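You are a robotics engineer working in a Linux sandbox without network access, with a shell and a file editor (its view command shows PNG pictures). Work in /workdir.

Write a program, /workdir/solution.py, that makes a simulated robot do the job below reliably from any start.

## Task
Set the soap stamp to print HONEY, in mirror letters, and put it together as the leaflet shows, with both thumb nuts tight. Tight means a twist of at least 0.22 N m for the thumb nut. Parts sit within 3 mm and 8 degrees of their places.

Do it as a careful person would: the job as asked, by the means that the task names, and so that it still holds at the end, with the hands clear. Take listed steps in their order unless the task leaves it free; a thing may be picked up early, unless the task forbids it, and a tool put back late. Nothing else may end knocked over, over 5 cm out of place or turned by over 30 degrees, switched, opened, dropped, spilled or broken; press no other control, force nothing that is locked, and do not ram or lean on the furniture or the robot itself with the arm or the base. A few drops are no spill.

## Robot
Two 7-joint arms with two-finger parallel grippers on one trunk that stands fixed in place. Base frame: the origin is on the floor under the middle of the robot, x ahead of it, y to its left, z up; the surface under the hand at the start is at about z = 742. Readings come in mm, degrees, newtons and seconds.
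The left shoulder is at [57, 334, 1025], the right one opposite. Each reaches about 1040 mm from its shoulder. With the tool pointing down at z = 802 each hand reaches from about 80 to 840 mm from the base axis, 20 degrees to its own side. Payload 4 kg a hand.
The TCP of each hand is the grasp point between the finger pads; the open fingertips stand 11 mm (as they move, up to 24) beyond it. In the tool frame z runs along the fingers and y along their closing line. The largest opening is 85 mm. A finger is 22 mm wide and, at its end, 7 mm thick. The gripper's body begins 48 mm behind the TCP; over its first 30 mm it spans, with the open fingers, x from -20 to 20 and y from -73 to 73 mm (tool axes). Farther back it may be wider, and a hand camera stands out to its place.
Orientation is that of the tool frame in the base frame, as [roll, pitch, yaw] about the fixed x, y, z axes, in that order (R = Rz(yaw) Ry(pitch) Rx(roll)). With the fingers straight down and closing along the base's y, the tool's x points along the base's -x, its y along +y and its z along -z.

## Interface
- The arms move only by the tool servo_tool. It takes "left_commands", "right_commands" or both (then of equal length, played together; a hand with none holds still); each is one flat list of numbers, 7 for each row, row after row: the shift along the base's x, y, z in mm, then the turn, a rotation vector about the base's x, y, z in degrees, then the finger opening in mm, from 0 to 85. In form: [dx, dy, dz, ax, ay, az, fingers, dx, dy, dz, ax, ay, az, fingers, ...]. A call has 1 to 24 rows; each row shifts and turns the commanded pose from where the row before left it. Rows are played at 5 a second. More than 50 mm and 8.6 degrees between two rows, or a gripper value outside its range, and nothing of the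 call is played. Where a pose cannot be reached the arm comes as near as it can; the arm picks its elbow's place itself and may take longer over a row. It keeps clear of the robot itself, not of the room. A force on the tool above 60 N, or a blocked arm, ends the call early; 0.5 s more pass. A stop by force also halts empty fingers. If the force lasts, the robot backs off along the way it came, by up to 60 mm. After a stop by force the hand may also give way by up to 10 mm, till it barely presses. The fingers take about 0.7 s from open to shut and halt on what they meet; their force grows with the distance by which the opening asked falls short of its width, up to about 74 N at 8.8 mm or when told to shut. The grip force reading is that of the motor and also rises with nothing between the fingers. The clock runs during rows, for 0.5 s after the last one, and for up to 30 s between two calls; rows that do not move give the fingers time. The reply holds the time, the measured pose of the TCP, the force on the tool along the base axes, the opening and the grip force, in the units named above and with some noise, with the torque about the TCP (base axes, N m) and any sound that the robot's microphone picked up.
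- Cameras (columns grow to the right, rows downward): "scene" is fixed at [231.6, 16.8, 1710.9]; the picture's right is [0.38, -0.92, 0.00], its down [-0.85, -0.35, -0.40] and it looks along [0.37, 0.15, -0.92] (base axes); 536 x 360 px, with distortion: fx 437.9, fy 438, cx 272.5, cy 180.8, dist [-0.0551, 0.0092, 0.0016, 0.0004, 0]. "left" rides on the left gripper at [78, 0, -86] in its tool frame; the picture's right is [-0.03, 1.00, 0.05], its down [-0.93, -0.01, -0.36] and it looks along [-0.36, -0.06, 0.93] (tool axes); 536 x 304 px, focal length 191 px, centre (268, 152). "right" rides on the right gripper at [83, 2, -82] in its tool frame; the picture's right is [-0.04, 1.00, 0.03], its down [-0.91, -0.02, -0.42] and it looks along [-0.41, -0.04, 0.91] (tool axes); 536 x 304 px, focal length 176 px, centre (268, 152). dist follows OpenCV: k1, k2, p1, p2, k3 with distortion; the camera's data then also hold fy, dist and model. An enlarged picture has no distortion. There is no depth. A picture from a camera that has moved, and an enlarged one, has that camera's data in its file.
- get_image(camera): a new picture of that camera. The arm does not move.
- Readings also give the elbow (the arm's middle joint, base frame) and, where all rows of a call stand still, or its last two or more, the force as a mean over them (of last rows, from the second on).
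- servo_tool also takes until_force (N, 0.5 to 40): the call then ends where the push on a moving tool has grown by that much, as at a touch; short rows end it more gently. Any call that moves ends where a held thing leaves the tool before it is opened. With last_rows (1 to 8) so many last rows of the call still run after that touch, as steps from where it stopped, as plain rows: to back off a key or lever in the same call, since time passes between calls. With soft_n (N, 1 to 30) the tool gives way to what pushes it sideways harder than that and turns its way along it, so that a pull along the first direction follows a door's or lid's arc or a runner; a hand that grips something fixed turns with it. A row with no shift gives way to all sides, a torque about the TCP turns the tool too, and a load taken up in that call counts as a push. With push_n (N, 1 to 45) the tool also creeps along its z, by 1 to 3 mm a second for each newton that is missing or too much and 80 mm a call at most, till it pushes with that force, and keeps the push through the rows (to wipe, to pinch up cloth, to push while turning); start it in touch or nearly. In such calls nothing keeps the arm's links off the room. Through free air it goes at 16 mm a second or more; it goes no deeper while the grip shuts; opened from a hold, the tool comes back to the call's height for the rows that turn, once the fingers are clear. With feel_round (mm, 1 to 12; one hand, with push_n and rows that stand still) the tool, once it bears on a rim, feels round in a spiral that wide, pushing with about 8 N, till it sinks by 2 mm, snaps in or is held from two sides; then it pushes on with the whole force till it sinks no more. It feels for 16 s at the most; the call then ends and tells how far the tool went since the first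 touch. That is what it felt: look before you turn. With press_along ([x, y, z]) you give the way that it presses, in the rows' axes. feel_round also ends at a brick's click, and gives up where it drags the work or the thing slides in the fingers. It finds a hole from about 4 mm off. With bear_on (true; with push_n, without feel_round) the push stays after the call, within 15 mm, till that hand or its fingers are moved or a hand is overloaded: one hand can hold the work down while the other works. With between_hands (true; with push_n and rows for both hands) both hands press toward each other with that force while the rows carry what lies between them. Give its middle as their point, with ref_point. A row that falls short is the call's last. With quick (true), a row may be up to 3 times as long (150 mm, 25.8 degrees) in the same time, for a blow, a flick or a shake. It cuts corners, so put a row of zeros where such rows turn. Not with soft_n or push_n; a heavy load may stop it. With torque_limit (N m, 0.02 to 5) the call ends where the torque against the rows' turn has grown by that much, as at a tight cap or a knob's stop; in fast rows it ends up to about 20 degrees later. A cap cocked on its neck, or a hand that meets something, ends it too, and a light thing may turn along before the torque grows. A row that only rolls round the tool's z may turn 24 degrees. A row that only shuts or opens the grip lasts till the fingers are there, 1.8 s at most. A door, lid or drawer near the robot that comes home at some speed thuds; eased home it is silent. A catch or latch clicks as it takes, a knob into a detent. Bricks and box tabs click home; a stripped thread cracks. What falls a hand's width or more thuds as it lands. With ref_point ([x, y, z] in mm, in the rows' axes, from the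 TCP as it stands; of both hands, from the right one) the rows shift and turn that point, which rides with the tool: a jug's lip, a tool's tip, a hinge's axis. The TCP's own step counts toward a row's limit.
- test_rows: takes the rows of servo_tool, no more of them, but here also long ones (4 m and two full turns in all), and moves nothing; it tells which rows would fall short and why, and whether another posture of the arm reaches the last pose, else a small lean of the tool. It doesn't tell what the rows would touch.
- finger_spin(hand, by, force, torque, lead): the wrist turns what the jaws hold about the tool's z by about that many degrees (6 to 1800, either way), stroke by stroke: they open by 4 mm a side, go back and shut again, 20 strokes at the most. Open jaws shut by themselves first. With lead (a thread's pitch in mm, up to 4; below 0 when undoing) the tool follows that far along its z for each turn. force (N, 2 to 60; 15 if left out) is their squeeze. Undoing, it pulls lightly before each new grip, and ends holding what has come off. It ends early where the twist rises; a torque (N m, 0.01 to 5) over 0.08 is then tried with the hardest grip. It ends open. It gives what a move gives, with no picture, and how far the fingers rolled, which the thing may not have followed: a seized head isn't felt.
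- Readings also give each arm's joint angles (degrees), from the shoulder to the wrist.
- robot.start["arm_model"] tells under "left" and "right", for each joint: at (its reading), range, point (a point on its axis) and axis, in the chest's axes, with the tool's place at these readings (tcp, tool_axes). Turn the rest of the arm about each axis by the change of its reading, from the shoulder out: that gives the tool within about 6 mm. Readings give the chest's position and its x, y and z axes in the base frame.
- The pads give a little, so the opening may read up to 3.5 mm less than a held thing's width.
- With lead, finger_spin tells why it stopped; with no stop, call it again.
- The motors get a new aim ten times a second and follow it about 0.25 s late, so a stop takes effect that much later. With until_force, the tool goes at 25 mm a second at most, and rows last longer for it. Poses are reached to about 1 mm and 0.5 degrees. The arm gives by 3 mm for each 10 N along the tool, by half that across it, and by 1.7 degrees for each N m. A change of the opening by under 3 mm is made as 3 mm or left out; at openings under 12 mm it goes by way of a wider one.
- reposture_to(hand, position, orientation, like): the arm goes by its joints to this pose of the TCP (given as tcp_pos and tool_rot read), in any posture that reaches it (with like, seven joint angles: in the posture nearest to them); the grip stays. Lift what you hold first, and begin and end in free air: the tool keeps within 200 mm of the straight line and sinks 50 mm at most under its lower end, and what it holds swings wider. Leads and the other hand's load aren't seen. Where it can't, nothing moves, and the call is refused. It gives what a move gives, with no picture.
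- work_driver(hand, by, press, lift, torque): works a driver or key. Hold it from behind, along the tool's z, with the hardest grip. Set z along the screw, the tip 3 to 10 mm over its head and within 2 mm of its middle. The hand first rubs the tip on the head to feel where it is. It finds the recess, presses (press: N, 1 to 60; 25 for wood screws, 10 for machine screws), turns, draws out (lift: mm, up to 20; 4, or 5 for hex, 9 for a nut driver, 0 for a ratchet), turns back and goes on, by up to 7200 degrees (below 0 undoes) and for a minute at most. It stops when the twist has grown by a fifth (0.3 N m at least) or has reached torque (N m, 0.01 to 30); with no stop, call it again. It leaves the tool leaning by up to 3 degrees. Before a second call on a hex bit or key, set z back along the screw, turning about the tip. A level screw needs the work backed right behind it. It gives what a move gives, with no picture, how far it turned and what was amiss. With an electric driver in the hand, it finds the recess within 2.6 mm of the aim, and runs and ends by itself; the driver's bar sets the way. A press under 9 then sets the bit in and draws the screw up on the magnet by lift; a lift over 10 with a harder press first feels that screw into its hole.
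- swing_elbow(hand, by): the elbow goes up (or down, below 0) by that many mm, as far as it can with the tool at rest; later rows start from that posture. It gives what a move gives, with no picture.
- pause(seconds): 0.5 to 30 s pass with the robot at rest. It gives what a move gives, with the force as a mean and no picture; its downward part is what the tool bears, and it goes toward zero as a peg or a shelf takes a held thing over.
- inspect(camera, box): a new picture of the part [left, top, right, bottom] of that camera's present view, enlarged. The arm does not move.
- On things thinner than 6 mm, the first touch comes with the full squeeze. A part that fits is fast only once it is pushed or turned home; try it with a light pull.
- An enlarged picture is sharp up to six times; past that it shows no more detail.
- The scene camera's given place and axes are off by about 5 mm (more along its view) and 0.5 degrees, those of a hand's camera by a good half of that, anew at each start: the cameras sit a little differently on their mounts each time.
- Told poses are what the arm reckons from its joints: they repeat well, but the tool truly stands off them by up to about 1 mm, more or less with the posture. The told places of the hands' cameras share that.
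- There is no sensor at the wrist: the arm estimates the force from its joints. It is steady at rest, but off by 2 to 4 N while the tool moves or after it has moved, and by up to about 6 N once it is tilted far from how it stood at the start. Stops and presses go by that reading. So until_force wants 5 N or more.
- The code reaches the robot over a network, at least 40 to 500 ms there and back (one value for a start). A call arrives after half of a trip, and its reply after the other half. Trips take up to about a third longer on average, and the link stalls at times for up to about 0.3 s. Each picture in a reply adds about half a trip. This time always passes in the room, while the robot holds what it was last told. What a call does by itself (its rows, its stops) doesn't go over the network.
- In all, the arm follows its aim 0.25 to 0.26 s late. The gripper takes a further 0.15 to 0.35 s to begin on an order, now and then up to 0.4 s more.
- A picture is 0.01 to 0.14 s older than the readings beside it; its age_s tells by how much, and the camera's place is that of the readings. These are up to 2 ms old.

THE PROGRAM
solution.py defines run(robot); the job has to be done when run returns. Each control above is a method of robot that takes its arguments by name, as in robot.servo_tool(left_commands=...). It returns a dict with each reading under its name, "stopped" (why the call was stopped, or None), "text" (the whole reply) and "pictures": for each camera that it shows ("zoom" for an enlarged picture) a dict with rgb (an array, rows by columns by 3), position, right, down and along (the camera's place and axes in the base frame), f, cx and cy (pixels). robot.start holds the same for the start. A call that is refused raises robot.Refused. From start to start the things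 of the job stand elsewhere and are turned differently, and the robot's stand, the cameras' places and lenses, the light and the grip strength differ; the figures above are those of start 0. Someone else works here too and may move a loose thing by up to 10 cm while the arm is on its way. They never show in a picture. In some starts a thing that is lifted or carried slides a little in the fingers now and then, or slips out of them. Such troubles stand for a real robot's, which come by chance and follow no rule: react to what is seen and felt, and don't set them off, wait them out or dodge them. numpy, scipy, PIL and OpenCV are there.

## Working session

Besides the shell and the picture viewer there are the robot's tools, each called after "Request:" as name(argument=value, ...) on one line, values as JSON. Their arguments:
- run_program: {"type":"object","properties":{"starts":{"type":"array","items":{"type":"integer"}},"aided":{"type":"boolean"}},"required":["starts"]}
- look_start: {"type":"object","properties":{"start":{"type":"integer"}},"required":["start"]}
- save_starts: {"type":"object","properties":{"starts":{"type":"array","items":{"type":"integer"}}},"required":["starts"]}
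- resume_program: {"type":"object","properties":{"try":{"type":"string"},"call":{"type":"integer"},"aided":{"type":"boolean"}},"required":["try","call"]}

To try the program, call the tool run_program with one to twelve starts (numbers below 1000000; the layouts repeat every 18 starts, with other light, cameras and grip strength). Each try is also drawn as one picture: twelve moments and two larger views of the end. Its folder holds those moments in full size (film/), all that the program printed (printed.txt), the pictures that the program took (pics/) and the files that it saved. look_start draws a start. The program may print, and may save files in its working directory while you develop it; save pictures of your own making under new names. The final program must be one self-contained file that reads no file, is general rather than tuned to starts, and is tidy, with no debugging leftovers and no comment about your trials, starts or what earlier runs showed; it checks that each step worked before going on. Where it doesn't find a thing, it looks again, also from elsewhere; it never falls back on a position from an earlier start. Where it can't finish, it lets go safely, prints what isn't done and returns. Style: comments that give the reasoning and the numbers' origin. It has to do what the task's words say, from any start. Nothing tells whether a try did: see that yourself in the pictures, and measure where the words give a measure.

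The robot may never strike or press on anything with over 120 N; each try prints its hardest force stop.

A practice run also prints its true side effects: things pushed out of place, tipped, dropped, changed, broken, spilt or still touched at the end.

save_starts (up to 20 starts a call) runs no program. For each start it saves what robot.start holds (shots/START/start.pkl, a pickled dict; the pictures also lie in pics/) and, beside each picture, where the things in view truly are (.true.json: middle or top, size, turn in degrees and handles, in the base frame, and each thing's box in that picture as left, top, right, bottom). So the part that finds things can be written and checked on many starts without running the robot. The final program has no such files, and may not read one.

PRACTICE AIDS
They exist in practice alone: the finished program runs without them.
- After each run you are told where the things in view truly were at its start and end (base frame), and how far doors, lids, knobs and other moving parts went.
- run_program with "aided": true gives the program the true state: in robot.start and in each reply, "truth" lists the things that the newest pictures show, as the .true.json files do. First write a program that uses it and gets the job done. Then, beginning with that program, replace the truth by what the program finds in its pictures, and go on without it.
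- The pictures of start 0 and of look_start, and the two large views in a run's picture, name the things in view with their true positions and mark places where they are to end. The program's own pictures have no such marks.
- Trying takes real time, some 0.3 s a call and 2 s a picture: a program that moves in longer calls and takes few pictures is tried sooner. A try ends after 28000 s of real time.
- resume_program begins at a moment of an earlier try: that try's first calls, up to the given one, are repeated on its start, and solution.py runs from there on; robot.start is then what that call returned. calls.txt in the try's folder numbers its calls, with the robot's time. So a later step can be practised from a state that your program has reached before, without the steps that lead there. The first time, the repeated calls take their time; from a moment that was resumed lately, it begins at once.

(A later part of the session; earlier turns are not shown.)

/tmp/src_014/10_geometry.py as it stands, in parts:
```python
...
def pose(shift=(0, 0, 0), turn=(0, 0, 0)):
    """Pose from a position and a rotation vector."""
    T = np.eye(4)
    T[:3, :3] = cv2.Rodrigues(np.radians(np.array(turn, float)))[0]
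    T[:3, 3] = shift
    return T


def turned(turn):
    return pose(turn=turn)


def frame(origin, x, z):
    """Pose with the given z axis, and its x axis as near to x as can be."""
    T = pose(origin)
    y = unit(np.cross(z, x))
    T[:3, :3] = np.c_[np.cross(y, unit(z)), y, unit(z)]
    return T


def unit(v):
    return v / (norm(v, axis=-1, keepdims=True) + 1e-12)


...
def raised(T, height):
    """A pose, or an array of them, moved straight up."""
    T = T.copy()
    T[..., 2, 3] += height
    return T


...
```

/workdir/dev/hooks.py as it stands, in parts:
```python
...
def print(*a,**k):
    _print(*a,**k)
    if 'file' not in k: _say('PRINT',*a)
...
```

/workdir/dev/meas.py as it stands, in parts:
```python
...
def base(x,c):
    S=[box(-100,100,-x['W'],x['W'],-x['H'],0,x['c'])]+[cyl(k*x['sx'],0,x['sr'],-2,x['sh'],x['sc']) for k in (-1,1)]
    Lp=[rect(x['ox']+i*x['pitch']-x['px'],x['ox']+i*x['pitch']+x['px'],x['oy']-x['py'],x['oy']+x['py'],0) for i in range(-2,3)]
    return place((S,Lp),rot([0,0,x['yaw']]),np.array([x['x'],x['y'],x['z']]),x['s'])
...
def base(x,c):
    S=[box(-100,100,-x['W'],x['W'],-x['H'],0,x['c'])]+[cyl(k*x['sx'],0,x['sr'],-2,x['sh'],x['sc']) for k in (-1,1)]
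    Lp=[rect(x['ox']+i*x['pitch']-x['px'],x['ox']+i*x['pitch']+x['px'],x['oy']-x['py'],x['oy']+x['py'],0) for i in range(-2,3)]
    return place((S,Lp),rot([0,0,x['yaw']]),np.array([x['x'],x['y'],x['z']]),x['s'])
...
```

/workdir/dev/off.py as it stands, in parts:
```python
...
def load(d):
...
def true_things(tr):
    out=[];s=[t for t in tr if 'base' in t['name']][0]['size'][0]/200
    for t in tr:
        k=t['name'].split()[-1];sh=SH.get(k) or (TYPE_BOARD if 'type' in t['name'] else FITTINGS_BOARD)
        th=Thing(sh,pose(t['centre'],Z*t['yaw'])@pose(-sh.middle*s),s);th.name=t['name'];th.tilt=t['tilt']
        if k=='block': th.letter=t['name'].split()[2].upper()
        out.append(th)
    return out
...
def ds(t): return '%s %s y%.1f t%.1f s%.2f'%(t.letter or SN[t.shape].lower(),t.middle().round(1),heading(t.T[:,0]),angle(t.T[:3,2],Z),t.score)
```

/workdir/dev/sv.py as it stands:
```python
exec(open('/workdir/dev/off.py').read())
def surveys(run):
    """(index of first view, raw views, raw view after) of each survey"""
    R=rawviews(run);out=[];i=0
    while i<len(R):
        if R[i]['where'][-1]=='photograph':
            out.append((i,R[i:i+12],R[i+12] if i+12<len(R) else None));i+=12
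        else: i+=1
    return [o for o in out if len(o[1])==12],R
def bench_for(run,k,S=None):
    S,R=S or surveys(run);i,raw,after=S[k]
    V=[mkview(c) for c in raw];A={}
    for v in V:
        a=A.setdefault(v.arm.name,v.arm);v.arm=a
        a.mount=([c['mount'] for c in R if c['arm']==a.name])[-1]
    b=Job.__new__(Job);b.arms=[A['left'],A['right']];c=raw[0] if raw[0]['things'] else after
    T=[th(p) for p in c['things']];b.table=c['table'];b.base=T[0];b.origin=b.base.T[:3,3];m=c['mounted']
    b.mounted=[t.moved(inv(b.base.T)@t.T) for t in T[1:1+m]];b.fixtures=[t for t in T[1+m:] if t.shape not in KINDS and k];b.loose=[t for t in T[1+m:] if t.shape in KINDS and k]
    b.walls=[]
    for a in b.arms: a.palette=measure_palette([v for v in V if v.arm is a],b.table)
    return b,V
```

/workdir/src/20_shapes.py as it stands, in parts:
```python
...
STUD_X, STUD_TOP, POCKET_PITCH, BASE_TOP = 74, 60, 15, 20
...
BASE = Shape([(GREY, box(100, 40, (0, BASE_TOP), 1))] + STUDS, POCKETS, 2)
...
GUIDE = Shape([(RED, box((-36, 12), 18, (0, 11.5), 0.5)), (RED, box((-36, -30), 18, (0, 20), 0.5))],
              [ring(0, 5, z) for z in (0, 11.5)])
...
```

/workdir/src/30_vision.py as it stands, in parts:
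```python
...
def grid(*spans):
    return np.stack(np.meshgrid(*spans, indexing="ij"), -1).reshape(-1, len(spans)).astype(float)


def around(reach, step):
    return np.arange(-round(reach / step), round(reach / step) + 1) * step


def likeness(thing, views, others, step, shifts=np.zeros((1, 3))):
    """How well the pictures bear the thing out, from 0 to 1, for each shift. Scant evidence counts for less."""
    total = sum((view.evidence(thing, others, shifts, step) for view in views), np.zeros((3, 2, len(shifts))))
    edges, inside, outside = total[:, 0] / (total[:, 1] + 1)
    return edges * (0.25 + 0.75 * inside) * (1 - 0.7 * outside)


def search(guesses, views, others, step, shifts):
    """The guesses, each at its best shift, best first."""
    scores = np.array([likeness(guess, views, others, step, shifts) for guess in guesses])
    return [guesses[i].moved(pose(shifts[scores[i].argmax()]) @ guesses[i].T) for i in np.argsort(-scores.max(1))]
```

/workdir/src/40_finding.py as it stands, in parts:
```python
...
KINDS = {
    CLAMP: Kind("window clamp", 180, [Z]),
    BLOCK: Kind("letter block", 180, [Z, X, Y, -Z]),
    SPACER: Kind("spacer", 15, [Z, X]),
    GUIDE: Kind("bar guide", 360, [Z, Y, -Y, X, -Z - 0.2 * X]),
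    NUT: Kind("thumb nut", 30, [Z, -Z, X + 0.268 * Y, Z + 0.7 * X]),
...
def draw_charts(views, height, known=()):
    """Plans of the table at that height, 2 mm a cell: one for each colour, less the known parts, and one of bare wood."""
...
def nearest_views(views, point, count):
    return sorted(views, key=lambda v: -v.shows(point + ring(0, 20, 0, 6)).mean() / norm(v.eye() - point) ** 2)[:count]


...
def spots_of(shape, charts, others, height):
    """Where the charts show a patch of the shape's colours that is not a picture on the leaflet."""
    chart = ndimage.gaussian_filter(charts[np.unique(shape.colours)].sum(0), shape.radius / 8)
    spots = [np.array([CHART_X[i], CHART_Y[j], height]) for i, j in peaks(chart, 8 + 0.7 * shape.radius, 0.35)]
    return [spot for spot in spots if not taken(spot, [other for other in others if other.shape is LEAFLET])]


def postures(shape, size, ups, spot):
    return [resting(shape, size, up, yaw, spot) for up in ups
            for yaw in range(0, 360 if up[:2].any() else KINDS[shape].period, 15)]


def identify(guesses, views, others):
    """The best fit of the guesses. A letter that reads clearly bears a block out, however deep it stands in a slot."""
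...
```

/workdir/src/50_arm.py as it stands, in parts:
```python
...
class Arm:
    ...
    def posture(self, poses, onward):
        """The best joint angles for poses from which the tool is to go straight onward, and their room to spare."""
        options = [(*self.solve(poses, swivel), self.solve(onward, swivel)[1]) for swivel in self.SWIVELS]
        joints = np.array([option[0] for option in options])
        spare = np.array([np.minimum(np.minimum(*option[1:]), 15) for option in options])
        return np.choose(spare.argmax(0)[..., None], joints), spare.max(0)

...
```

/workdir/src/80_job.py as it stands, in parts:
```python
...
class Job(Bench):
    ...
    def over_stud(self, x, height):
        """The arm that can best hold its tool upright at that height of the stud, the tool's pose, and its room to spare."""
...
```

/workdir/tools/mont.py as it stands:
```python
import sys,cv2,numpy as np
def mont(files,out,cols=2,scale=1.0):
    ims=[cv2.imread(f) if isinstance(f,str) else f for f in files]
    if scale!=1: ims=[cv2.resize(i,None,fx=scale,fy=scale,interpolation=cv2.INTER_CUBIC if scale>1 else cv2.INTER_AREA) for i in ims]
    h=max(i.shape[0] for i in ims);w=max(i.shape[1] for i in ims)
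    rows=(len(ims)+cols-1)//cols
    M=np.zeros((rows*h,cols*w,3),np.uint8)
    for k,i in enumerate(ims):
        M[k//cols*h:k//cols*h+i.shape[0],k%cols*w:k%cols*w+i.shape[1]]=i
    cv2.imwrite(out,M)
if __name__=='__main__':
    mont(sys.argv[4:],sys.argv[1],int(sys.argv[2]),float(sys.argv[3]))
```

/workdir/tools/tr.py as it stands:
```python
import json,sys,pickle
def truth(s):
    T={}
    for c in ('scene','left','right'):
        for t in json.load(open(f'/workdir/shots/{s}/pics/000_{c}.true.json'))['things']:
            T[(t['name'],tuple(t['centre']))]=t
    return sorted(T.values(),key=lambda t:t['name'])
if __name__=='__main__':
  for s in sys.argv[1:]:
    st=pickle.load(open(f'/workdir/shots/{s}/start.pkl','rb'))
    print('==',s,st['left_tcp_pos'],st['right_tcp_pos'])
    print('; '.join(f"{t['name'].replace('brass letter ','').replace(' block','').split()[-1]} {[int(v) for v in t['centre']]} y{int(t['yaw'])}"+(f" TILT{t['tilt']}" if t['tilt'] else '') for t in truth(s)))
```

View /workdir/pics/w.png

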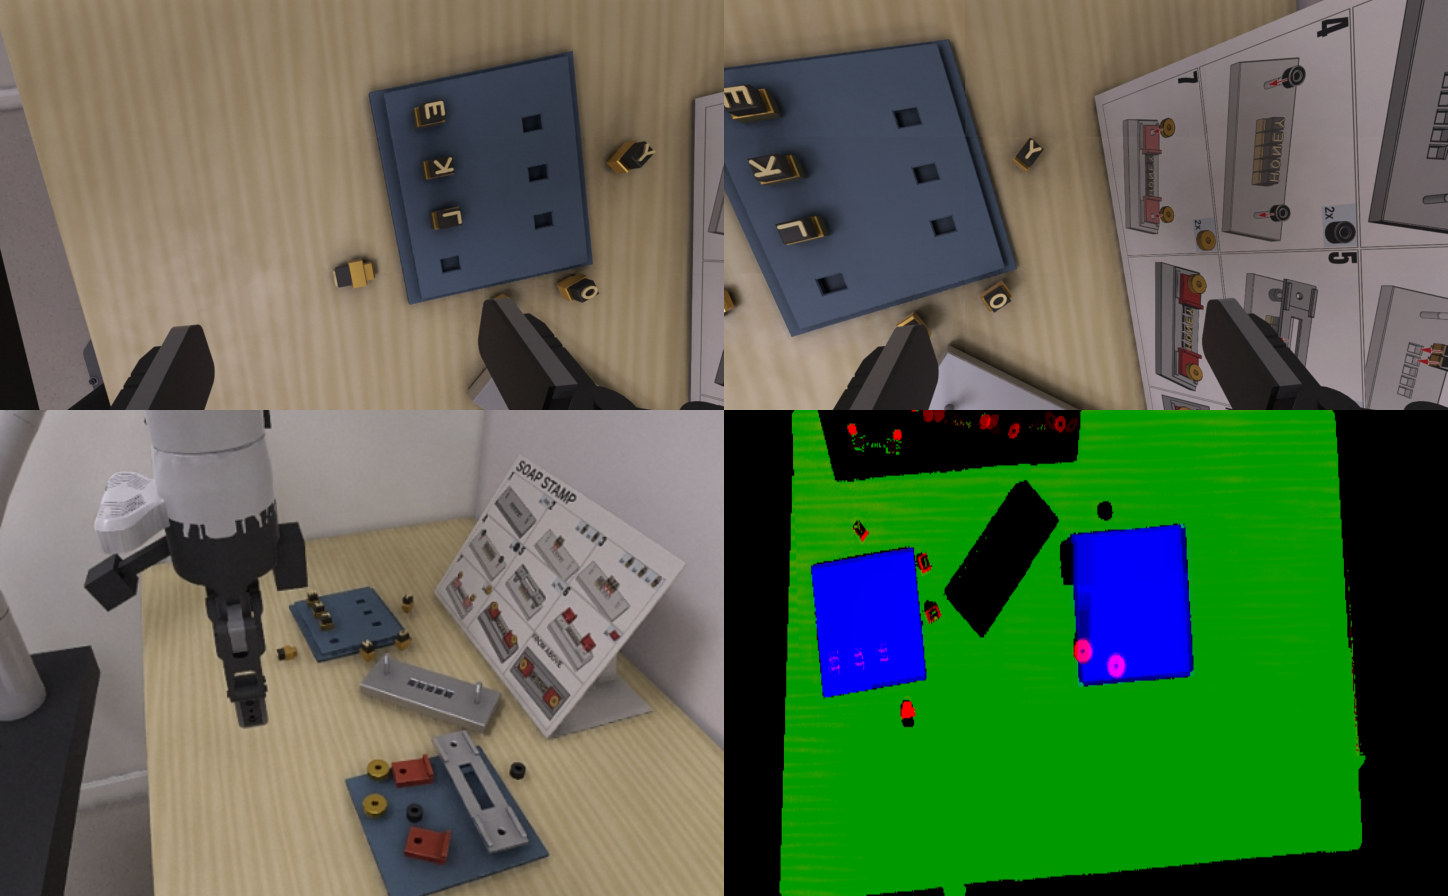

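```bash
cd /workdir && python - <<'E'
exec(open('/workdir/dev/off.py').read())
o=[]
for s in range(58):
    st=pickle.load(open(f'/workdir/shots/{s}/start.pkl','rb'))
    for h in ('left','right'):
        p=st['pictures'][h];T=pose(st[h+'_tcp_pos']);T[:3,:3]=Rotation.from_euler('xyz',st[h+'_tool_rot'],degrees=True).as_matrix()
        M=inv(T)@frame(p['position'],p['right'],p['along'])
        tilt=np.degrees(np.arctan2(-M[0,2],M[2,2]));half=np.degrees(np.arctan(152/p['f']))
        o.append([tilt,half,half-tilt,*M[:3,3]])
        if s==17: print(h,o[-1])
print(np.percentile(o,[0,10,50,90,100],axis=0))
E
for r in 4 11 3; do echo == $r; grep "STOCK\|PRINT\|END\|REFUSED" runs/015_start$r/log.txt | cut -c1-250; done
```

```text
left [np.float64(30.19566896214167), np.float64(36.17131177872485), np.float64(5.9756428165831785), np.float64(74.35886399807532), np.float64(0.6000000000000227), np.float64(-80.92990389785314)]
right [np.float64(23.57031332049075), np.float64(41.090370138777885), np.float64(17.520056818287134), np.float64(74.90000000000003), np.float64(5.299999999999983), np.float64(-82.0)]
[[ 20.41  35.9    5.98  72.36  -6.44 -87.1 ]
 [ 21.48  36.36   9.84  74.69  -5.12 -86.27]
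 [ 25.31  38.9   13.36  78.39   0.51 -83.37]
 [ 29.23  41.66  17.72  83.2    5.28 -80.42]
 [ 30.38  42.57  20.52  85.15   6.88 -79.1 ]]
== 4
[165 140 v17] STOCK table 747.6 size 0.956 wall 632
[440 557 v66] PRINT Looking again: no hand can take the window clamp to its place.
[578 662 v78] STOCK table 747.6 size 0.956 wall 632
[739 898 v101] PRINT Looking again: the fingers did not close squarely on the thumb nut.
[877 1007 v113] STOCK table 747.6 size 0.956 wall 632
[958 1342 v124] PRINT Looking again: the thumb nut has slipped out of the fingers.
[1095 1445 v136] STOCK table 747.6 size 0.956 wall 654
[1203 1921 v144] PRINT The stamp is set to HONEY and both nuts are tight.
[1203 1921 v144] END real 2242 cpu 124 mem 639
== 11
[165 135 v17] STOCK table 744.8 size 0.933 wall 670
[627 820 v89] PRINT Looking again: the fingers did not close squarely on the bar guide.
[765 920 v101] STOCK table 744.8 size 0.933 wall 670
[1029 1806 v130] PRINT The stamp is set to HONEY and both nuts are tight.
[1029 1806 v130] END real 2246 cpu 214 mem 645
== 3
[167 146 v17] STOCK table 739.8 size 0.926 wall 586
[270 326 v34] REFUSED reposture_to {'hand': 'right', 'position': [466.0902266941074, -9.353883004358192, 860.0681075828185], 'orientation': [-179.99999999999997, -61.09065687636957, 149.99999999999994], 'like': [2.19062660288559, 75.16047441192063, -
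[270 326 v34] PRINT Looking again: the right arm refuses a move: it found no way there; nothing moved.
[425 460 v49] STOCK table 739.8 size 0.926 wall 586
[865 1105 v117] PRINT Looking again: the bar guide has slipped out of the fingers.
[1002 1213 v129] STOCK table 739.8 size 0.926 wall 586
[1126 1594 v147] PRINT Looking again: the thumb nut has slipped out of the fingers.
[1264 1704 v159] STOCK table 739.8 size 0.926 wall 590
[1329 2011 v167] PRINT The stamp is set to HONEY and both nuts are tight.
[1329 2011 v167] END real 2237 cpu 132 mem 638
```

```bash
cd /workdir && grep -A16 STOCK runs/015_start4/log.txt | grep "STOCK\|clamp\|guide \|fittings\|nut " | grep -v PLAN | head -14 | cut -c1-90; grep -B7 -A0 "close squarely" runs/015_start4/log.txt | cut -c1-200;  grep -B5 -A0 "close squarely" runs/015_start11/log.txt | cut -c1-200; grep -B5 -A22 REFUSED runs/015_start3/log.txt | cut -c1-420 | head -16; python - <<'E'
import pickle,numpy as np
for r,n in ((4,739),(11,627)):
    st,L=pickle.load(open(f'/workdir/runs/015_start{r}/rec.pkl','rb'))
    for k,name,a,rep in L:
        if n-5<=k<=n:
            h='left' if 'left_commands' in a else 'right'
            print(k,name,h,a.get(h+'_commands',[0])[-1],rep[h+'_tcp_pos'],rep[h+'_gripper_width'],rep[h+'_grasp_force'],rep[h+'_wrist_force'])
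st,L=pickle.load(open(f'/workdir/runs/015_start3/rec.pkl','rb'))
for k,name,a,rep in L:
    if 269<=k<=270: print(rep['right_joint angles'],rep['right_tcp_pos'],rep['right_tool_rot'],rep['left_tcp_pos'])
E
```

```text
[165 140 v17] STOCK table 747.6 size 0.956 wall 632
    fittings_board [ 599.4 -149.1  756.7] y-97.0 t0.0 s0.41
    guide [ 568.7 -185.4  765.3] y139.9 t0.0 s0.69
    guide [584.4 -98.4 764.8] y-135.0 t0.0 s0.69
    nut [ 551.9 -237.8  762.4] y4.4 t0.0 s0.65
    nut [520.4 -64.8 762.4] y-0.5 t0.0 s0.63
[578 662 v78] STOCK table 747.6 size 0.956 wall 632
    fittings_board [ 599.8 -149.2  756.4] y-96.9 t0.0 s0.46
    guide [ 568.8 -185.8  764.8] y139.4 t0.0 s0.74
    guide [584.4 -98.5 764.8] y-134.9 t0.0 s0.71
    nut [520.3 -64.9 762.4] y2.0 t0.0 s0.65
    nut [ 552.1 -238.6  762.7] y7.3 t0.0 s0.58
    clamp [ 651.9 -171.9  772.3] y76.1 t0.0 s0.53
[589 689 v80]   SEEN clamp [ 651.  -171.8  772.3] y76.1 t0.0 s0.65 d [-1.   0.1 -0.1]
[711 857 v97]   BASE d [1.1 0.2 0.2]
[716 866 v97]   LOWER 12 short 1.2 [ 0.6 -0. ] F [-2.2  1.1  7.3]
[726 877 v99]   SEEN guide [624.9  79.  794.5] y-33.8 t0.0 s0.62 d [-0.5  0.2  0.2]
[726 877 v99]   SITS True [ 0.3  0.1 -0. ]
[726 877 v99]   SITS True [ 0.3  0.1 -0. ]
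[726 877 v99] PLAN left nut [520.3 -64.9 762.4] y122.0 t0.0 s0.65 -> nut [516.5 151.1 811.7] y116.3 t0.0 s0.00 w27.7 tilt 0/0 tip [0.  0.  7.6] final
[733 886 v101]   SEEN nut [520.7 -65.  762.4] y120.9 t0.0 s0.61 d [ 0.4 -0.1 -1.1]
[739 898 v101] PRINT Looking again: the fingers did not close squarely on the thumb nut.
[613 792 v87]   SITS True [ 0.2 -0.3  0. ]
[613 792 v87] PLAN right guide [ 524.  -116.6  757.2] y-155.1 t166.8 s0.39 -> guide [444.    2.  761.6] y-150.0 t90.0 s0.39 w44.8 tilt 32/60 tip [-11.2   0.5   4.8] 
[621 808 v89]   LOW examine guide [0.36]
[621 808 v89]   SEEN guide [ 525.  -114.8  757.2] y-156.1 t166.8 s0.37 d [ 0.9  2.  -0.9]
[625 816 v89]   LOWER 8 short 2.0 [-0.2  0.3] F [-0.2 -1.1  5.2]
[627 820 v89] PRINT Looking again: the fingers did not close squarely on the bar guide.
[253 294 v31]   SITS True [0.5 0.1 0. ]
[253 294 v31]   SITS True [0.5 0.1 0. ]
[253 294 v31] PLAN right N [647.3 111.5 749.5] y-155.2 t90.0 s0.75 -> N [450.   0. 756.] y60.0 t0.0 s0.75 w13.0 tilt 30/60 tip [ 0.   2.4 13.4] 
[261 310 v33]   SEEN N [647.  112.  749.5] y-155.1 t90.0 s0.56 d [-0.3  0.5  0.2]
[268 322 v34]   HOLD w12.8/13.0 off [-0.1  0.1  0.1] r-1.1
[270 326 v34] REFUSED reposture_to {'hand': 'right', 'position': [466.0902266941074, -9.353883004358192, 860.0681075828185], 'orientation': [-179.99999999999997, -61.09065687636957, 149.99999999999994], 'like': [2.19062660288559, 75.16047441192063, -41.66648161038951, 50.22648375519041, -9.52479898060919, 98.0304621897263, 121.94936604159103]} it found no way there; nothing moved
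[270 326 v34] PRINT Looking again: the right arm refuses a move: it found no way there; nothing moved.
[275 332 v35]   SLIDE [0. 0.] r-0.0
[279 343 v35]   LOWER 6 short -0.4 [ 0.2 -0.8] F [ 0.1 -2.5  4. ]
[288 354 v37]   SEEN N [450.8  -2.4 750.3] y-154.6 t90.0 s0.59 d [ 0.6 -1.6  0. ]
[425 460 v49]   BASE d [-0.1 -0.  -0. ]
[425 460 v49]   SEEK d [-0.4  0.7 -0. ]
[425 460 v49] STOCK table 739.8 size 0.926 wall 586
    base [664.3  -8.9 767.6] y-1.4 t0.0 s0.47
    leaflet [925.   62.7 882.9] y7.6 t0.0 s0.36
    type_board [657.2 222.6 746.1] y-88.2 t0.0 s0.48
734 servo_tool left 35.72211576488271 [519.4, -65.0, 830.9] 35.1 0.4 [-1.1, 0.3, 1.3]
735 servo_tool left 35.72211576488271 [521.0, -64.7, 805.3] 35.1 0.5 [-1.1, -0.8, 1.1]
736 servo_tool left 35.72211576488271 [520.3, -64.3, 792.4] 35.6 0.1 [-0.4, -0.8, 1.2]
737 servo_tool left 35.72211576488271 [520.9, -65.3, 785.6] 35.6 0.1 [-0.2, -0.6, 1.1]
738 servo_tool left 20.72211576488271 [520.9, -65.3, 785.6] 20.3 0.1 [-0.4, -0.7, 1.0]
739 servo_tool left 35.72211576488271 [520.9, -65.3, 785.6] 35.1 0.1 [-0.2, -0.6, 1.0]
622 servo_tool right 52.792761417799845 [514.7, -108.9, 825.0] 53.0 0.1 [1.1, -0.4, 0.7]
623 servo_tool right 52.792761417799845 [515.8, -107.2, 799.2] 53.0 0.1 [1.4, -1.3, 1.4]
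624 servo_tool right 52.792761417799845 [516.4, -106.9, 786.3] 53.0 0.1 [0.4, -0.9, 1.1]
625 servo_tool right 52.792761417799845 [515.5, -106.6, 782.0] 53.0 0.4 [-0.2, -1.1, 5.2]
626 servo_tool right 37.792761417799845 [515.4, -106.9, 782.5] 46.9 77.0 [-0.8, -0.9, 6.6]
627 servo_tool right 54.9 [515.1, -107.0, 782.5] 54.7 0.1 [0.3, -0.3, 0.6]
[20.9, 78.8, -18.1, 23.8, -12.4, 78.5, -86.7] [650.7, 104.0, 780.5] [-179.8, 29.9, -64.6] [460.1, 415.8, 1009.4]
[21.9, 74.9, -17.7, 17.3, -12.8, 87.8, -90.7] [650.1, 104.3, 862.9] [-179.8, 29.9, -64.6] [460.1, 415.8, 1009.5]
```

```bash
cd /workdir && grep -A19 STOCK runs/015_start4/log.txt | grep "STOCK\|clamp\|nut " | grep -v "PLAN\|SEEN" | cut -c1-90; grep -A19 STOCK runs/015_start11/log.txt | grep "STOCK\|guide" | cut -c1-170;  grep "PLAN" runs/015_start11/log.txt | cut -c1-170; for r in 1 9; do echo == $r; grep "STOCK\|PRINT\|END\|REFUSED" runs/015_start$r/log.txt | cut -c1-150; done; grep -h "NUT" runs/015*/log.txt | tr '\n' ' '; grep -h "LOWER 12" runs/015*/log.txt | awk '{print $7}' | sort -n | tr '\n' ' '
```

```text
[165 140 v17] STOCK table 747.6 size 0.956 wall 632
    nut [ 551.9 -237.8  762.4] y4.4 t0.0 s0.65
    nut [520.4 -64.8 762.4] y-0.5 t0.0 s0.63
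    clamp [823.5 -64.9 757.9] y83.7 t0.0 s0.24
[578 662 v78] STOCK table 747.6 size 0.956 wall 632
    nut [520.3 -64.9 762.4] y2.0 t0.0 s0.65
    nut [ 552.1 -238.6  762.7] y7.3 t0.0 s0.58
    clamp [ 651.9 -171.9  772.3] y76.1 t0.0 s0.53
[877 1007 v113] STOCK table 747.6 size 0.956 wall 632
    nut [ 551.9 -238.3  762.9] y9.3 t0.0 s0.68
    nut [ 561.6 -117.7  762.4] y1.9 t0.0 s0.68
[1095 1445 v136] STOCK table 747.6 size 0.956 wall 654
    nut [ 551.9 -238.8  762.8] y10.3 t0.0 s0.67
[165 135 v17] STOCK table 744.8 size 0.933 wall 670
    guide [ 569.7 -199.6  761.4] y159.7 t0.0 s0.63
    guide [ 524.  -116.6  757.2] y-155.1 t166.8 s0.39
[765 920 v101] STOCK table 744.8 size 0.933 wall 670
    guide [ 524.2 -118.1  762.7] y-154.8 t0.0 s0.51
[765 920 v101] PLAN right guide [ 524.2 -118.1  762.7] y-154.8 t0.0 s0.51 -> guide [552.7  61.1 790.6] y-130.5 t0.0 s0.00 w33.6 tilt 0/0 tip [-12.1   0.    5.6] final
[772 952 v103]   SEEN guide [ 524.6 -116.5  762.7] y-154.6 t0.0 s0.81 d [0.5 1.6 0.2]
[812 999 v108]   SEEN guide [552.1  60.8 790.6] y-130.7 t0.0 s0.61 d [ 0.2  0.2 -0.1]
[165 135 v17] PLAN left Y [544.1 219.3 760.1] y108.2 t0.0 s0.56 -> Y [608.4 126.2 772.6] y-130.5 t0.0 s0.00 w20.5 tilt 0/0 tip [ 0.   0.  12.1] final
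[203 223 v24] PLAN left E [542.8 271.5 767.2] y81.6 t0.0 s0.40 -> E [599.2 115.8 772.6] y-130.6 t0.0 s0.00 w14.9 tilt 0/0 tip [ 4.7  0.  20.7] final
[244 288 v31] PLAN left N [559.5 382.5 768.2] y82.0 t0.0 s0.46 -> N [590.  105.  772.6] y-130.5 t0.0 s0.00 w14.9 tilt 0/0 tip [ 4.7  0.  20.7] final
[284 354 v38] PLAN left O [717.3 233.1 759.7] y94.2 t0.0 s0.54 -> O [580.9  94.5 772.6] y-130.5 t0.0 s0.00 w14.9 tilt 0/0 tip [ 4.7  0.  20.7] final
[327 420 v45] PLAN left H [676.5 219.1 760.2] y34.4 t0.0 s0.55 -> H [571.8  83.7 772.6] y49.4 t0.0 s0.00 w14.9 tilt 0/0 tip [-4.7 -0.  20.7] final
[369 473 v52] PLAN left spacer [ 520.  -208.4  758.2] y-44.4 t180.0 s0.60 -> spacer [634.9 157.4 769.6] y-25.5 t180.0 s0.00 w18.7 tilt 0/0 tip [-5.   0.   9.3] final
[411 530 v59] PLAN left spacer [587.4 -46.8 756.6] y132.9 t0.0 s0.44 -> spacer [544.9  53.  769.6] y139.5 t0.0 s0.00 w18.7 tilt 0/0 tip [0.  0.  2.8] final
[465 596 v67] PLAN right clamp [ 642.4 -159.8  769.2] y85.6 t0.0 s0.42 -> clamp [589.9 105.5 780.8] y49.1 t0.0 s0.00 w46.7 tilt 0/0 tip [ 0.   0.  -2.8] final
[527 665 v74] PLAN right guide [ 569.7 -199.6  761.4] y159.7 t0.0 s0.63 -> guide [444.    2.  754.2] y-60.0 t0.0 s0.63 w33.6 tilt 0/0 tip [-12.1   0.    2.8] 
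[563 724 v80] PLAN left guide [443.    3.3 754.2] y-59.9 t0.0 s0.77 -> guide [627.2 148.8 790.6] y49.2 t0.0 s0.00 w33.6 tilt 0/0 tip [-12.1   0.    5.6] final
[613 792 v87] PLAN right guide [ 524.  -116.6  757.2] y-155.1 t166.8 s0.39 -> guide [444.    2.  761.6] y-150.0 t90.0 s0.39 w44.8 tilt 32/60 tip [-11.2   0.5   4.8] 
[765 920 v101] PLAN right guide [ 524.2 -118.1  762.7] y-154.8 t0.0 s0.51 -> guide [552.7  61.1 790.6] y-130.5 t0.0 s0.00 w33.6 tilt 0/0 tip [-12.1   0.    5.6] final
[812 999 v108] PLAN right nut [ 526.3 -257.6  752.7] y164.4 t8.5 s0.62 -> nut [448.    0.  752.3] y-90.0 t0.0 s0.62 w27.1 tilt 8/0 tip [0.  0.  7.5] 
[848 1052 v114] PLAN left nut [447.9   1.4 752.3] y-59.6 t0.0 s0.78 -> nut [634.9 157.3 807.4] y-40.6 t0.0 s0.00 w27.1 tilt 0/0 tip [0.  0.  7.5] final
[911 1348 v122] PLAN right nut [524.6 -66.7 757.7] y27.1 t0.0 s0.49 -> nut [545.1  52.9 807.4] y19.5 t0.0 s0.00 w27.1 tilt 0/0 tip [0.  0.  7.5] final
== 1
[168 154 v17] STOCK table 749.4 size 1.068 wall 614
[449 646 v67] PRINT Looking again: the letter block O has slipped out of the fingers.
[586 761 v79] STOCK table 749.4 size 1.068 wall 614
[656 915 v92] PRINT Looking again: the letter block O has slipped out of the fingers.
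[794 1035 v104] STOCK table 749.4 size 1.068 wall 614
[801 1071 v106] PRINT Looking again: the letter block O is not where it should be.
[939 1189 v118] STOCK table 749.4 size 1.068 wall 614
[1181 1624 v158] PRINT Looking again: the spacer has slipped out of the fingers.
[1318 1740 v170] STOCK table 749.4 size 1.068 wall 614
[1671 2622 v214] PRINT The stamp is set to HONEY and both nuts are tight.
[1671 2622 v214] END real 2803 cpu 214 mem 676
== 9
[165 109 v17] STOCK table 743.2 size 1.046 wall 596
[172 147 v19] PRINT Looking again: the letter block is not where it should be.
[310 220 v31] STOCK table 743.2 size 1.046 wall 596
[327 278 v34] PRINT Looking again: the letter block has slipped out of the fingers.
[464 349 v46] STOCK table 743.2 size 1.046 wall 596
[578 555 v66] PRINT Looking again: the letter block has slipped out of the fingers.
[715 626 v78] STOCK table 743.2 size 1.046 wall 616
[1370 1758 v175] PRINT The stamp is set to HONEY and both nuts are tight.
[1370 1758 v175] END real 2149 cpu 252 mem 659
[1604 2331 v206] NUT -2.0 [0.73] [1670 2617 v214] NUT -1.0 [0.48] [911 1348 v122] NUT 0.5 [0.59] [976 1643 v130] NUT 1.5 [0.58] [1111 1569 v144] NUT 1.0 [0.52] [1327 2005 v167] NUT 1.0 [0.43] [942 1316 v121] NUT -0.5 [0.48] [1158 1764 v144] NUT 0.5 [0.45] [1312 1539 v167] NUT -0.5 [0.69] [1369 1752 v175] NUT 0.0 [0.68] -1.8 -1.7 -1.6 -1.6 -1.2 -0.9 -0.8 -0.8 -0.7 -0.7 -0.7 -0.6 -0.6 -0.5 -0.5 -0.4 -0.4 -0.4 -0.3 -0.3 -0.3 -0.2 -0.2 -0.2 -0.1 -0.1 -0.1 -0.0 -0.0 -0.0 0.1 0.1 0.1 0.1 0.1 0.1 0.1 0.2 0.2 0.2 0.2 0.3 0.3 0.3 0.3 0.3 0.6 0.6 0.6 0.7 0.7 0.7 0.7 0.7 0.7 0.8 0.8 0.8 0.9 0.9 1.0 1.0 1.0 1.0 1.1 1.1 1.2 1.2 1.2 1.2 1.3 1.3 1.3 1.5 1.8 2.2 3.9 4.4 4.7 6.3 18.6 23.2 32.6 
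```

```bash
cd /workdir && cat dev/p1.py | head -30; cat tools/tr.py | head -20; cat tools/ed.py
```

```text
# planner on true places
exec(open('/workdir/dev/off.py').read())
for s in map(int,sys.argv[1:]):
    st=pickle.load(open(f'/workdir/shots/{s}/start.pkl','rb'))
    j=Job(types.SimpleNamespace(start=st));TT=true_things(truth(s))
    j.base=[t for t in TT if t.shape is BASE][0];j.table=j.base.T[2,3]
    if j.base.T[0,1]<0: j.base=j.base.moved(j.base.T@turned(Z*180))
    j.fixtures=[t for t in TT if t.shape in(TYPE_BOARD,FITTINGS_BOARD)];j.loose=[t for t in TT if t.shape in KINDS];j.arms[0].wall=640
    for i,t in enumerate(j.loose):
        if t.tilt>60 and t.shape is BLOCK: j.loose[i]=t.moved(resting(BLOCK,t.size,X if t.middle()[2]-j.table<9*t.size else Y,heading(t.T[:,0]),np.r_[t.middle()[:2],j.table]).T)
    out=[];t0=time.time()
    for seat in SEATS:
        part=[t for t in j.loose if t.shape is seat.shape and t.letter==seat.letter]
        if not part: out.append('missing');continue
        part=part[0];o=seat.letter or KINDS[seat.shape].name.split()[-1]
        try:
          for _ in range(5):
            tr=plan_transfer(j.arms,part,alike(j.seated(seat)),j.things(part),np.array([430,30,j.table]),seat.shape is NUT)
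            o+=' %s w%.0f %d/%d'%(tr.arm.name[0],tr.grasp.width/part.size,*[angle((t.T@tr.grasp.T)[:3,2],-Z)+.5 for t in (tr.part,tr.target)])
            j.loose.remove(part)
            if tr.final: j.mounted.append(tr.target.moved(inv(j.base.T)@tr.target.T));o+=' z%.0f'%(carry(tr.grasp.T,Z*fingertip(tr.grasp.width))[2]/part.size);break
            part=tr.target;j.loose.append(part)
        except Setback as e: o+=' FAIL'
        out.append(o)
    print(s,'; '.join(out),'%.0fs'%(time.time()-t0))
import json,sys,pickle
def truth(s):
    T={}
    for c in ('scene','left','right'):
        for t in json.load(open(f'/workdir/shots/{s}/pics/000_{c}.true.json'))['things']:
            T[(t['name'],tuple(t['centre']))]=t
    return sorted(T.values(),key=lambda t:t['name'])
if __name__=='__main__':
  for s in sys.argv[1:]:
    st=pickle.load(open(f'/workdir/shots/{s}/start.pkl','rb'))
    print('==',s,st['left_tcp_pos'],st['right_tcp_pos'])
    print('; '.join(f"{t['name'].replace('brass letter ','').replace(' block','').split()[-1]} {[int(v) for v in t['centre']]} y{int(t['yaw'])}"+(f" TILT{t['tilt']}" if t['tilt'] else '') for t in truth(s)))
def sub(f,a,b):
    import glob
    f=f if '/' in f else glob.glob(f'/workdir/src/{f}*')[0]
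    s=open(f).read();assert s.count(a)==1,(f,a,s.count(a));open(f,'w').write(s.replace(a,b))
def between(f,a,b,new):
    import glob
    f=f if '/' in f else glob.glob(f'/workdir/src/{f}*')[0]
    s=open(f).read();assert s.count(a)==1,(f,a,s.count(a));i=s.index(a);j=s.index(b,i+1) if b else len(s);open(f,'w').write(s[:i]+new+s[j:])
```

```bash
cd /workdir && cat > dev/p2.py <<'E'
exec(open('/workdir/dev/off.py').read())
for s in range(58):
    st=pickle.load(open(f'/workdir/shots/{s}/start.pkl','rb'))
    j=Job(types.SimpleNamespace(start=st))
    try: TT=true_things(truth(s))
    except Exception: continue
    b=[t for t in TT if t.shape is BASE][0];j.base=b;j.table=b.T[2,3];j.arms[0].wall=600
    (sp,_,far),(_,arm,near)=sorted((j.over_stud(x,STUD_TOP) for x in(-STUD_X,STUD_X)),key=lambda o:o[0])
    pull=unit(near[:3,3]-far[:3,3]);o=[]
    for w in range(0,101,10):
        T=pose(w*pull)@far
        o.append('%3.0f/%-3.0f'%tuple(max(a.posture(raised(T@turned(Z*y),h),T@turned(Z*y))[1] for a in j.arms for y in range(0,360,30)) for h in (75,45)))
    if sp<8: print(s,s%18,far[:2,3].round(),'%.0f'%sp,' '.join(o))
E
python dev/p2.py
```

```text
1 1 [743.  47.] -16 -14/-14 -14/-14 -14/-14 -14/-4   -4/4     4/10   10/15   14/15   15/15   15/15   15/15 
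3 3 [732. -11.] -16 -14/-14 -14/-14 -14/-14  -7/2     5/10   12/15   15/15   15/15   15/15   15/15   15/15 
10 10 [744.  97.] -15 -14/-9   -2/5     8/12   14/15   15/15   15/15   15/15   15/15   15/15   15/15   15/15 
17 17 [777. 135.] -16 -14/-14 -14/-14 -14/-14  -4/4     6/11   13/15   15/15   15/15   15/15   15/15   15/15 
19 1 [743.  47.] -15 -14/-14 -14/-14 -14/-14 -14/-5   -4/4     4/10   10/14   14/15   15/15   15/15   15/15 
21 3 [732. -11.] -16 -14/-14 -14/-14 -14/-14  -7/2     5/10   12/15   15/15   15/15   15/15   15/15   15/15 
28 10 [744.  97.] -15 -14/-9   -2/5     8/12   14/15   15/15   15/15   15/15   15/15   15/15   15/15   15/15 
35 17 [777. 136.] -16 -14/-14 -14/-14 -14/-14  -4/4     7/11   13/15   15/15   15/15   15/15   15/15   15/15 
37 1 [743.  47.] -16 -14/-14 -14/-14 -14/-14 -14/-4   -4/4     4/10   10/15   14/15   15/15   15/15   15/15 
39 3 [732. -11.] -16 -14/-14 -14/-14 -14/-14  -7/2     5/10   12/15   15/15   15/15   15/15   15/15   15/15 
46 10 [744.  97.] -16 -14/-8   -2/5     8/13   15/15   15/15   15/15   15/15   15/15   15/15   15/15   15/15 
53 17 [777. 135.] -16 -14/-14 -14/-14 -14/-14  -4/3     6/11   13/15   15/15   15/15   15/15   15/15   15/15 
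55 1 [743.  47.] -16 -14/-14 -14/-14 -14/-14 -14/-4   -4/4     4/10   10/15   14/15   15/15   15/15   15/15 
57 3 [732. -11.] -15 -14/-14 -14/-14 -14/-14  -7/2     5/10   12/15   15/15   15/15   15/15   15/15   15/15 
```

```bash
cd /workdir && cat > dev/g1.py <<'E'
exec(open('/workdir/dev/sv.py').read())
b,V=bench_for('015_start11',0)
charts=draw_charts(V,b.table+16)[0]
for spot in spots_of(GUIDE,charts,[],b.table):
    print(spot);shape=GUIDE;size=b.base.size
    step, reach = 1 + shape.radius / 25, 4 + 0.4 * shape.radius
    shifts = grid(around(reach, step), around(reach, step), np.multiply([0,8,16], size))
    G=search(postures(shape,size,KINDS[shape].ups,spot),nearest_views(V,spot,3),[],step,shifts)
    for g in G[:9]:
        g.score=likeness(g,nearest_views(V,spot,3),[],step)[0];print('  ',ds(g),'->',ds(identify([g],V,[])))
E
python dev/g1.py
```

```text
[ 526.   -116.    744.84]
   guide [ 523.8 -118.2  761.6] y-150.0 t0.0 s0.45 -> guide [ 523.3 -117.3  760.9] y-153.0 t0.0 s0.43
   guide [ 523.8 -116.   758.1] y-150.0 t168.7 s0.43 -> guide [ 524.1 -116.5  757.1] y-155.0 t167.6 s0.40
   guide [ 523.8 -116.   761.6] y30.0 t0.0 s0.39 -> guide [ 524.  -116.2  762. ] y25.4 t0.0 s0.34
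   guide [ 521.5 -116.   750.6] y30.0 t168.7 s0.38 -> guide [ 522.5 -115.9  752.3] y29.3 t171.3 s0.31
   guide [ 523.8 -116.   750.6] y-165.0 t168.7 s0.36 -> guide [ 523.8 -115.6  752.5] y-164.0 t168.9 s0.26
   guide [ 523.8 -118.2  761.6] y-165.0 t0.0 s0.36 -> guide [ 523.6 -118.3  761. ] y-163.7 t0.0 s0.23
   guide [ 523.8 -116.   761.6] y15.0 t0.0 s0.29 -> guide [ 523.7 -116.2  762. ] y20.4 t0.0 s0.26
   guide [ 523.8 -118.2  758.1] y15.0 t168.7 s0.29 -> guide [ 523.8 -117.9  757.7] y19.1 t169.1 s0.22
   guide [ 519.3 -122.7  767.2] y0.0 t90.0 s0.22 -> guide [ 519.3 -122.6  768.1] y7.7 t90.0 s0.18
[ 572.   -202.    744.84]
   guide [ 569.8 -199.8  761.6] y165.0 t0.0 s0.51 -> guide [ 569.7 -199.6  761.4] y159.7 t0.0 s0.63
   guide [ 569.8 -202.   758.1] y-15.0 t168.7 s0.43 -> guide [ 569.3 -200.3  754.3] y-19.9 t180.0 s0.55
   guide [ 569.8 -199.8  761.6] y-15.0 t0.0 s0.41 -> guide [ 569.9 -199.9  761.8] y-19.6 t0.0 s0.49
   guide [ 569.8 -202.   758.1] y165.0 t168.7 s0.35 -> guide [ 570.2 -201.2  757.4] y161.4 t168.5 s0.39
   guide [ 569.8 -202.   758.1] y150.0 t168.7 s0.31 -> guide [ 570.  -201.2  756.7] y155.8 t170.0 s0.36
   guide [ 569.8 -197.5  754.2] y150.0 t0.0 s0.26 -> guide [ 570.1 -198.3  756.5] y153.7 t0.0 s0.24
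   guide [ 567.5 -206.5  769.1] y-15.0 t90.0 s0.27 -> guide [ 567.4 -206.2  768.5] y-19.5 t90.0 s0.34
   guide [ 572.  -199.8  761.6] y-30.0 t0.0 s0.27 -> guide [ 571.4 -199.6  761.3] y-26.8 t0.0 s0.27
   guide [ 567.5 -206.5  769.1] y165.0 t90.0 s0.28 -> guide [ 567.5 -205.7  768. ] y161.1 t90.0 s0.27
```

```bash
cd /workdir && grep -h "^    leaflet" runs/015_start17/log.txt; echo; for f in runs/01[345]*/log.txt; do echo $f $(grep -h "^    leaflet" $f | cut -c12-60); done; grep -h "^    base" runs/015_start17/log.txt
```

```text
    leaflet [938.7 257.4 858. ] y4.1 t0.0 s0.27
    leaflet [642.7  13.  850.7] y4.3 t0.0 s0.12
    leaflet [944.1 271.7 866.7] y4.1 t0.0 s0.26
    leaflet [945.8 276.4 869.9] y4.1 t0.0 s0.24

runs/013_start15/log.txt
runs/013_start16/log.txt
runs/013_start2/log.txt
runs/013_start20/log.txt
runs/013_start33/log.txt
runs/013_start34/log.txt
runs/014_start0/log.txt [836.1 165.2 864. ] y-11.5 t0.0 s0.31 [837.3 165.9 864. ] y-11.7 t0.0 s0.27 [843.6 174.8 871. ] y-11.4 t0.0 s0.31 [835.6 163.3 862.4] y-11.4 t0.0 s0.30 [843.9 174.9 870.8] y-11.4 t0.0 s0.29 [836.7 165.6 863. ] y-11.4 t0.0 s0.31
runs/014_start1/log.txt [904.1 21.4 880.5] y-3.3 t0.0 s0.31 [904. 21.6 881.2] y-3.2 t0.0 s0.31 [902. 26.6 877.4] y-3.2 t0.0 s0.32 [903.9 21.3 880.4] y-3.2 t0.0 s0.27
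runs/014_start13/log.txt [963.1 -91.6 869.5] y-16.0 t0.0 s0.29 [963.1 -91.5 869.1] y-15.8 t0.0 s0.33 [963.9 -91.5 868.3] y-15.9 t0.0 s0.30 [962.9 -91.4 869. ] y-15.9 t0.0 s0.28 [964.1 -91.9 868.8] y-15.9 t0.0 s0.36 [964.2 -91.7 867.5] y-16.0 t0.0 s0.30 [963.1 -91.6 868.5] y-15.9 t0.0 s0.33 [963.5 -91.6 868.9] y-15.9 t0.0 s0.30 [960.7 -79.4 862. ] y-15.9 t0.0 s0.27 [963.7 -91.5 868.5] y-15.9 t0.0 s0.36
runs/014_start2/log.txt [898.9 33.2 872.9] y2.5 t0.0 s0.33 [898.4 32.9 873.6] y2.5 t0.0 s0.29 [899.2 33.2 872.4] y2.5 t0.0 s0.34 [881.9 65.4 852.9] y2.8 t0.0 s0.28 [899.3 33.4 874.6] y2.7 t0.0 s0.29 [898.9 33.1 872.8] y2.5 t0.0 s0.31
runs/015_start1/log.txt [900.9 16.1 876. ] y-3.3 t0.0 s0.25 [903.3 21.4 879.7] y-3.3 t0.0 s0.26 [903.2 21.2 879.3] y-3.2 t0.0 s0.28 [900.9 28. 873.9] y-3.4 t0.0 s0.24 [901.2 16.8 876.7] y-3.3 t0.0 s0.27
runs/015_start11/log.txt [868.5 145.2 875.5] y3.5 t0.0 s0.31 [868.5 145.8 875.6] y3.5 t0.0 s0.27
runs/015_start17/log.txt [938.7 257.4 858. ] y4.1 t0.0 s0.27 [642.7 13. 850.7] y4.3 t0.0 s0.12 [944.1 271.7 866.7] y4.1 t0.0 s0.26 [945.8 276.4 869.9] y4.1 t0.0 s0.24
runs/015_start3/log.txt [911.9 82.5 870.3] y7.6 t0.0 s0.33 [925. 62.7 882.9] y7.6 t0.0 s0.36 [921.6 67.6 879.9] y7.5 t0.0 s0.34 [905.1 93.4 861.9] y7.6 t0.0 s0.32
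runs/015_start4/log.txt [902. 32.9 869.2] y-6.3 t0.0 s0.32 [901. 31.2 868.3] y-6.2 t0.0 s0.33 [919.7 61.9 888.3] y-6.2 t0.0 s0.33 [900.7 31.2 868.5] y-6.2 t0.0 s0.31
runs/015_start8/log.txt [957.7 122.6 879.9] y-1.0 t0.0 s0.26 [959.3 122.2 878.1] y-1.1 t0.0 s0.25 [957.9 122.3 879.7] y-1.1 t0.0 s0.29 [957.8 122.3 879.4] y-0.9 t0.0 s0.25 [942.3 94. 862.6] y-1.0 t0.0 s0.25 [955.4 117.4 876.5] y-1.0 t0.0 s0.25 [959.4 122.3 878. ] y-1.1 t0.0 s0.24 [957.8 122.4 879.6] y-1.1 t0.0 s0.29 [957.7 121.9 880.2] y-1.1 t0.0 s0.23 [945.9 99.8 866.3] y-1.1 t0.0 s0.26 [957.7 122.6 880. ] y-1.1 t0.0 s0.28
runs/015_start9/log.txt [862.1 169.8 866.3] y2.8 t0.0 s0.32 [869.8 188.6 877.8] y2.8 t0.0 s0.33 [870.1 189. 877.8] y2.8 t0.0 s0.36 [869.8 188.6 877.5] y2.8 t0.0 s0.35
    base [719.2 186.4 763.8] y-41.2 t0.0 s0.00
    base [719.2 186.4 763.8] y-41.2 t0.0 s0.00
    base [719.1 186.3 763.8] y-41.1 t0.0 s0.45
    base [719.  186.4 763.8] y-41.2 t0.0 s0.43
```

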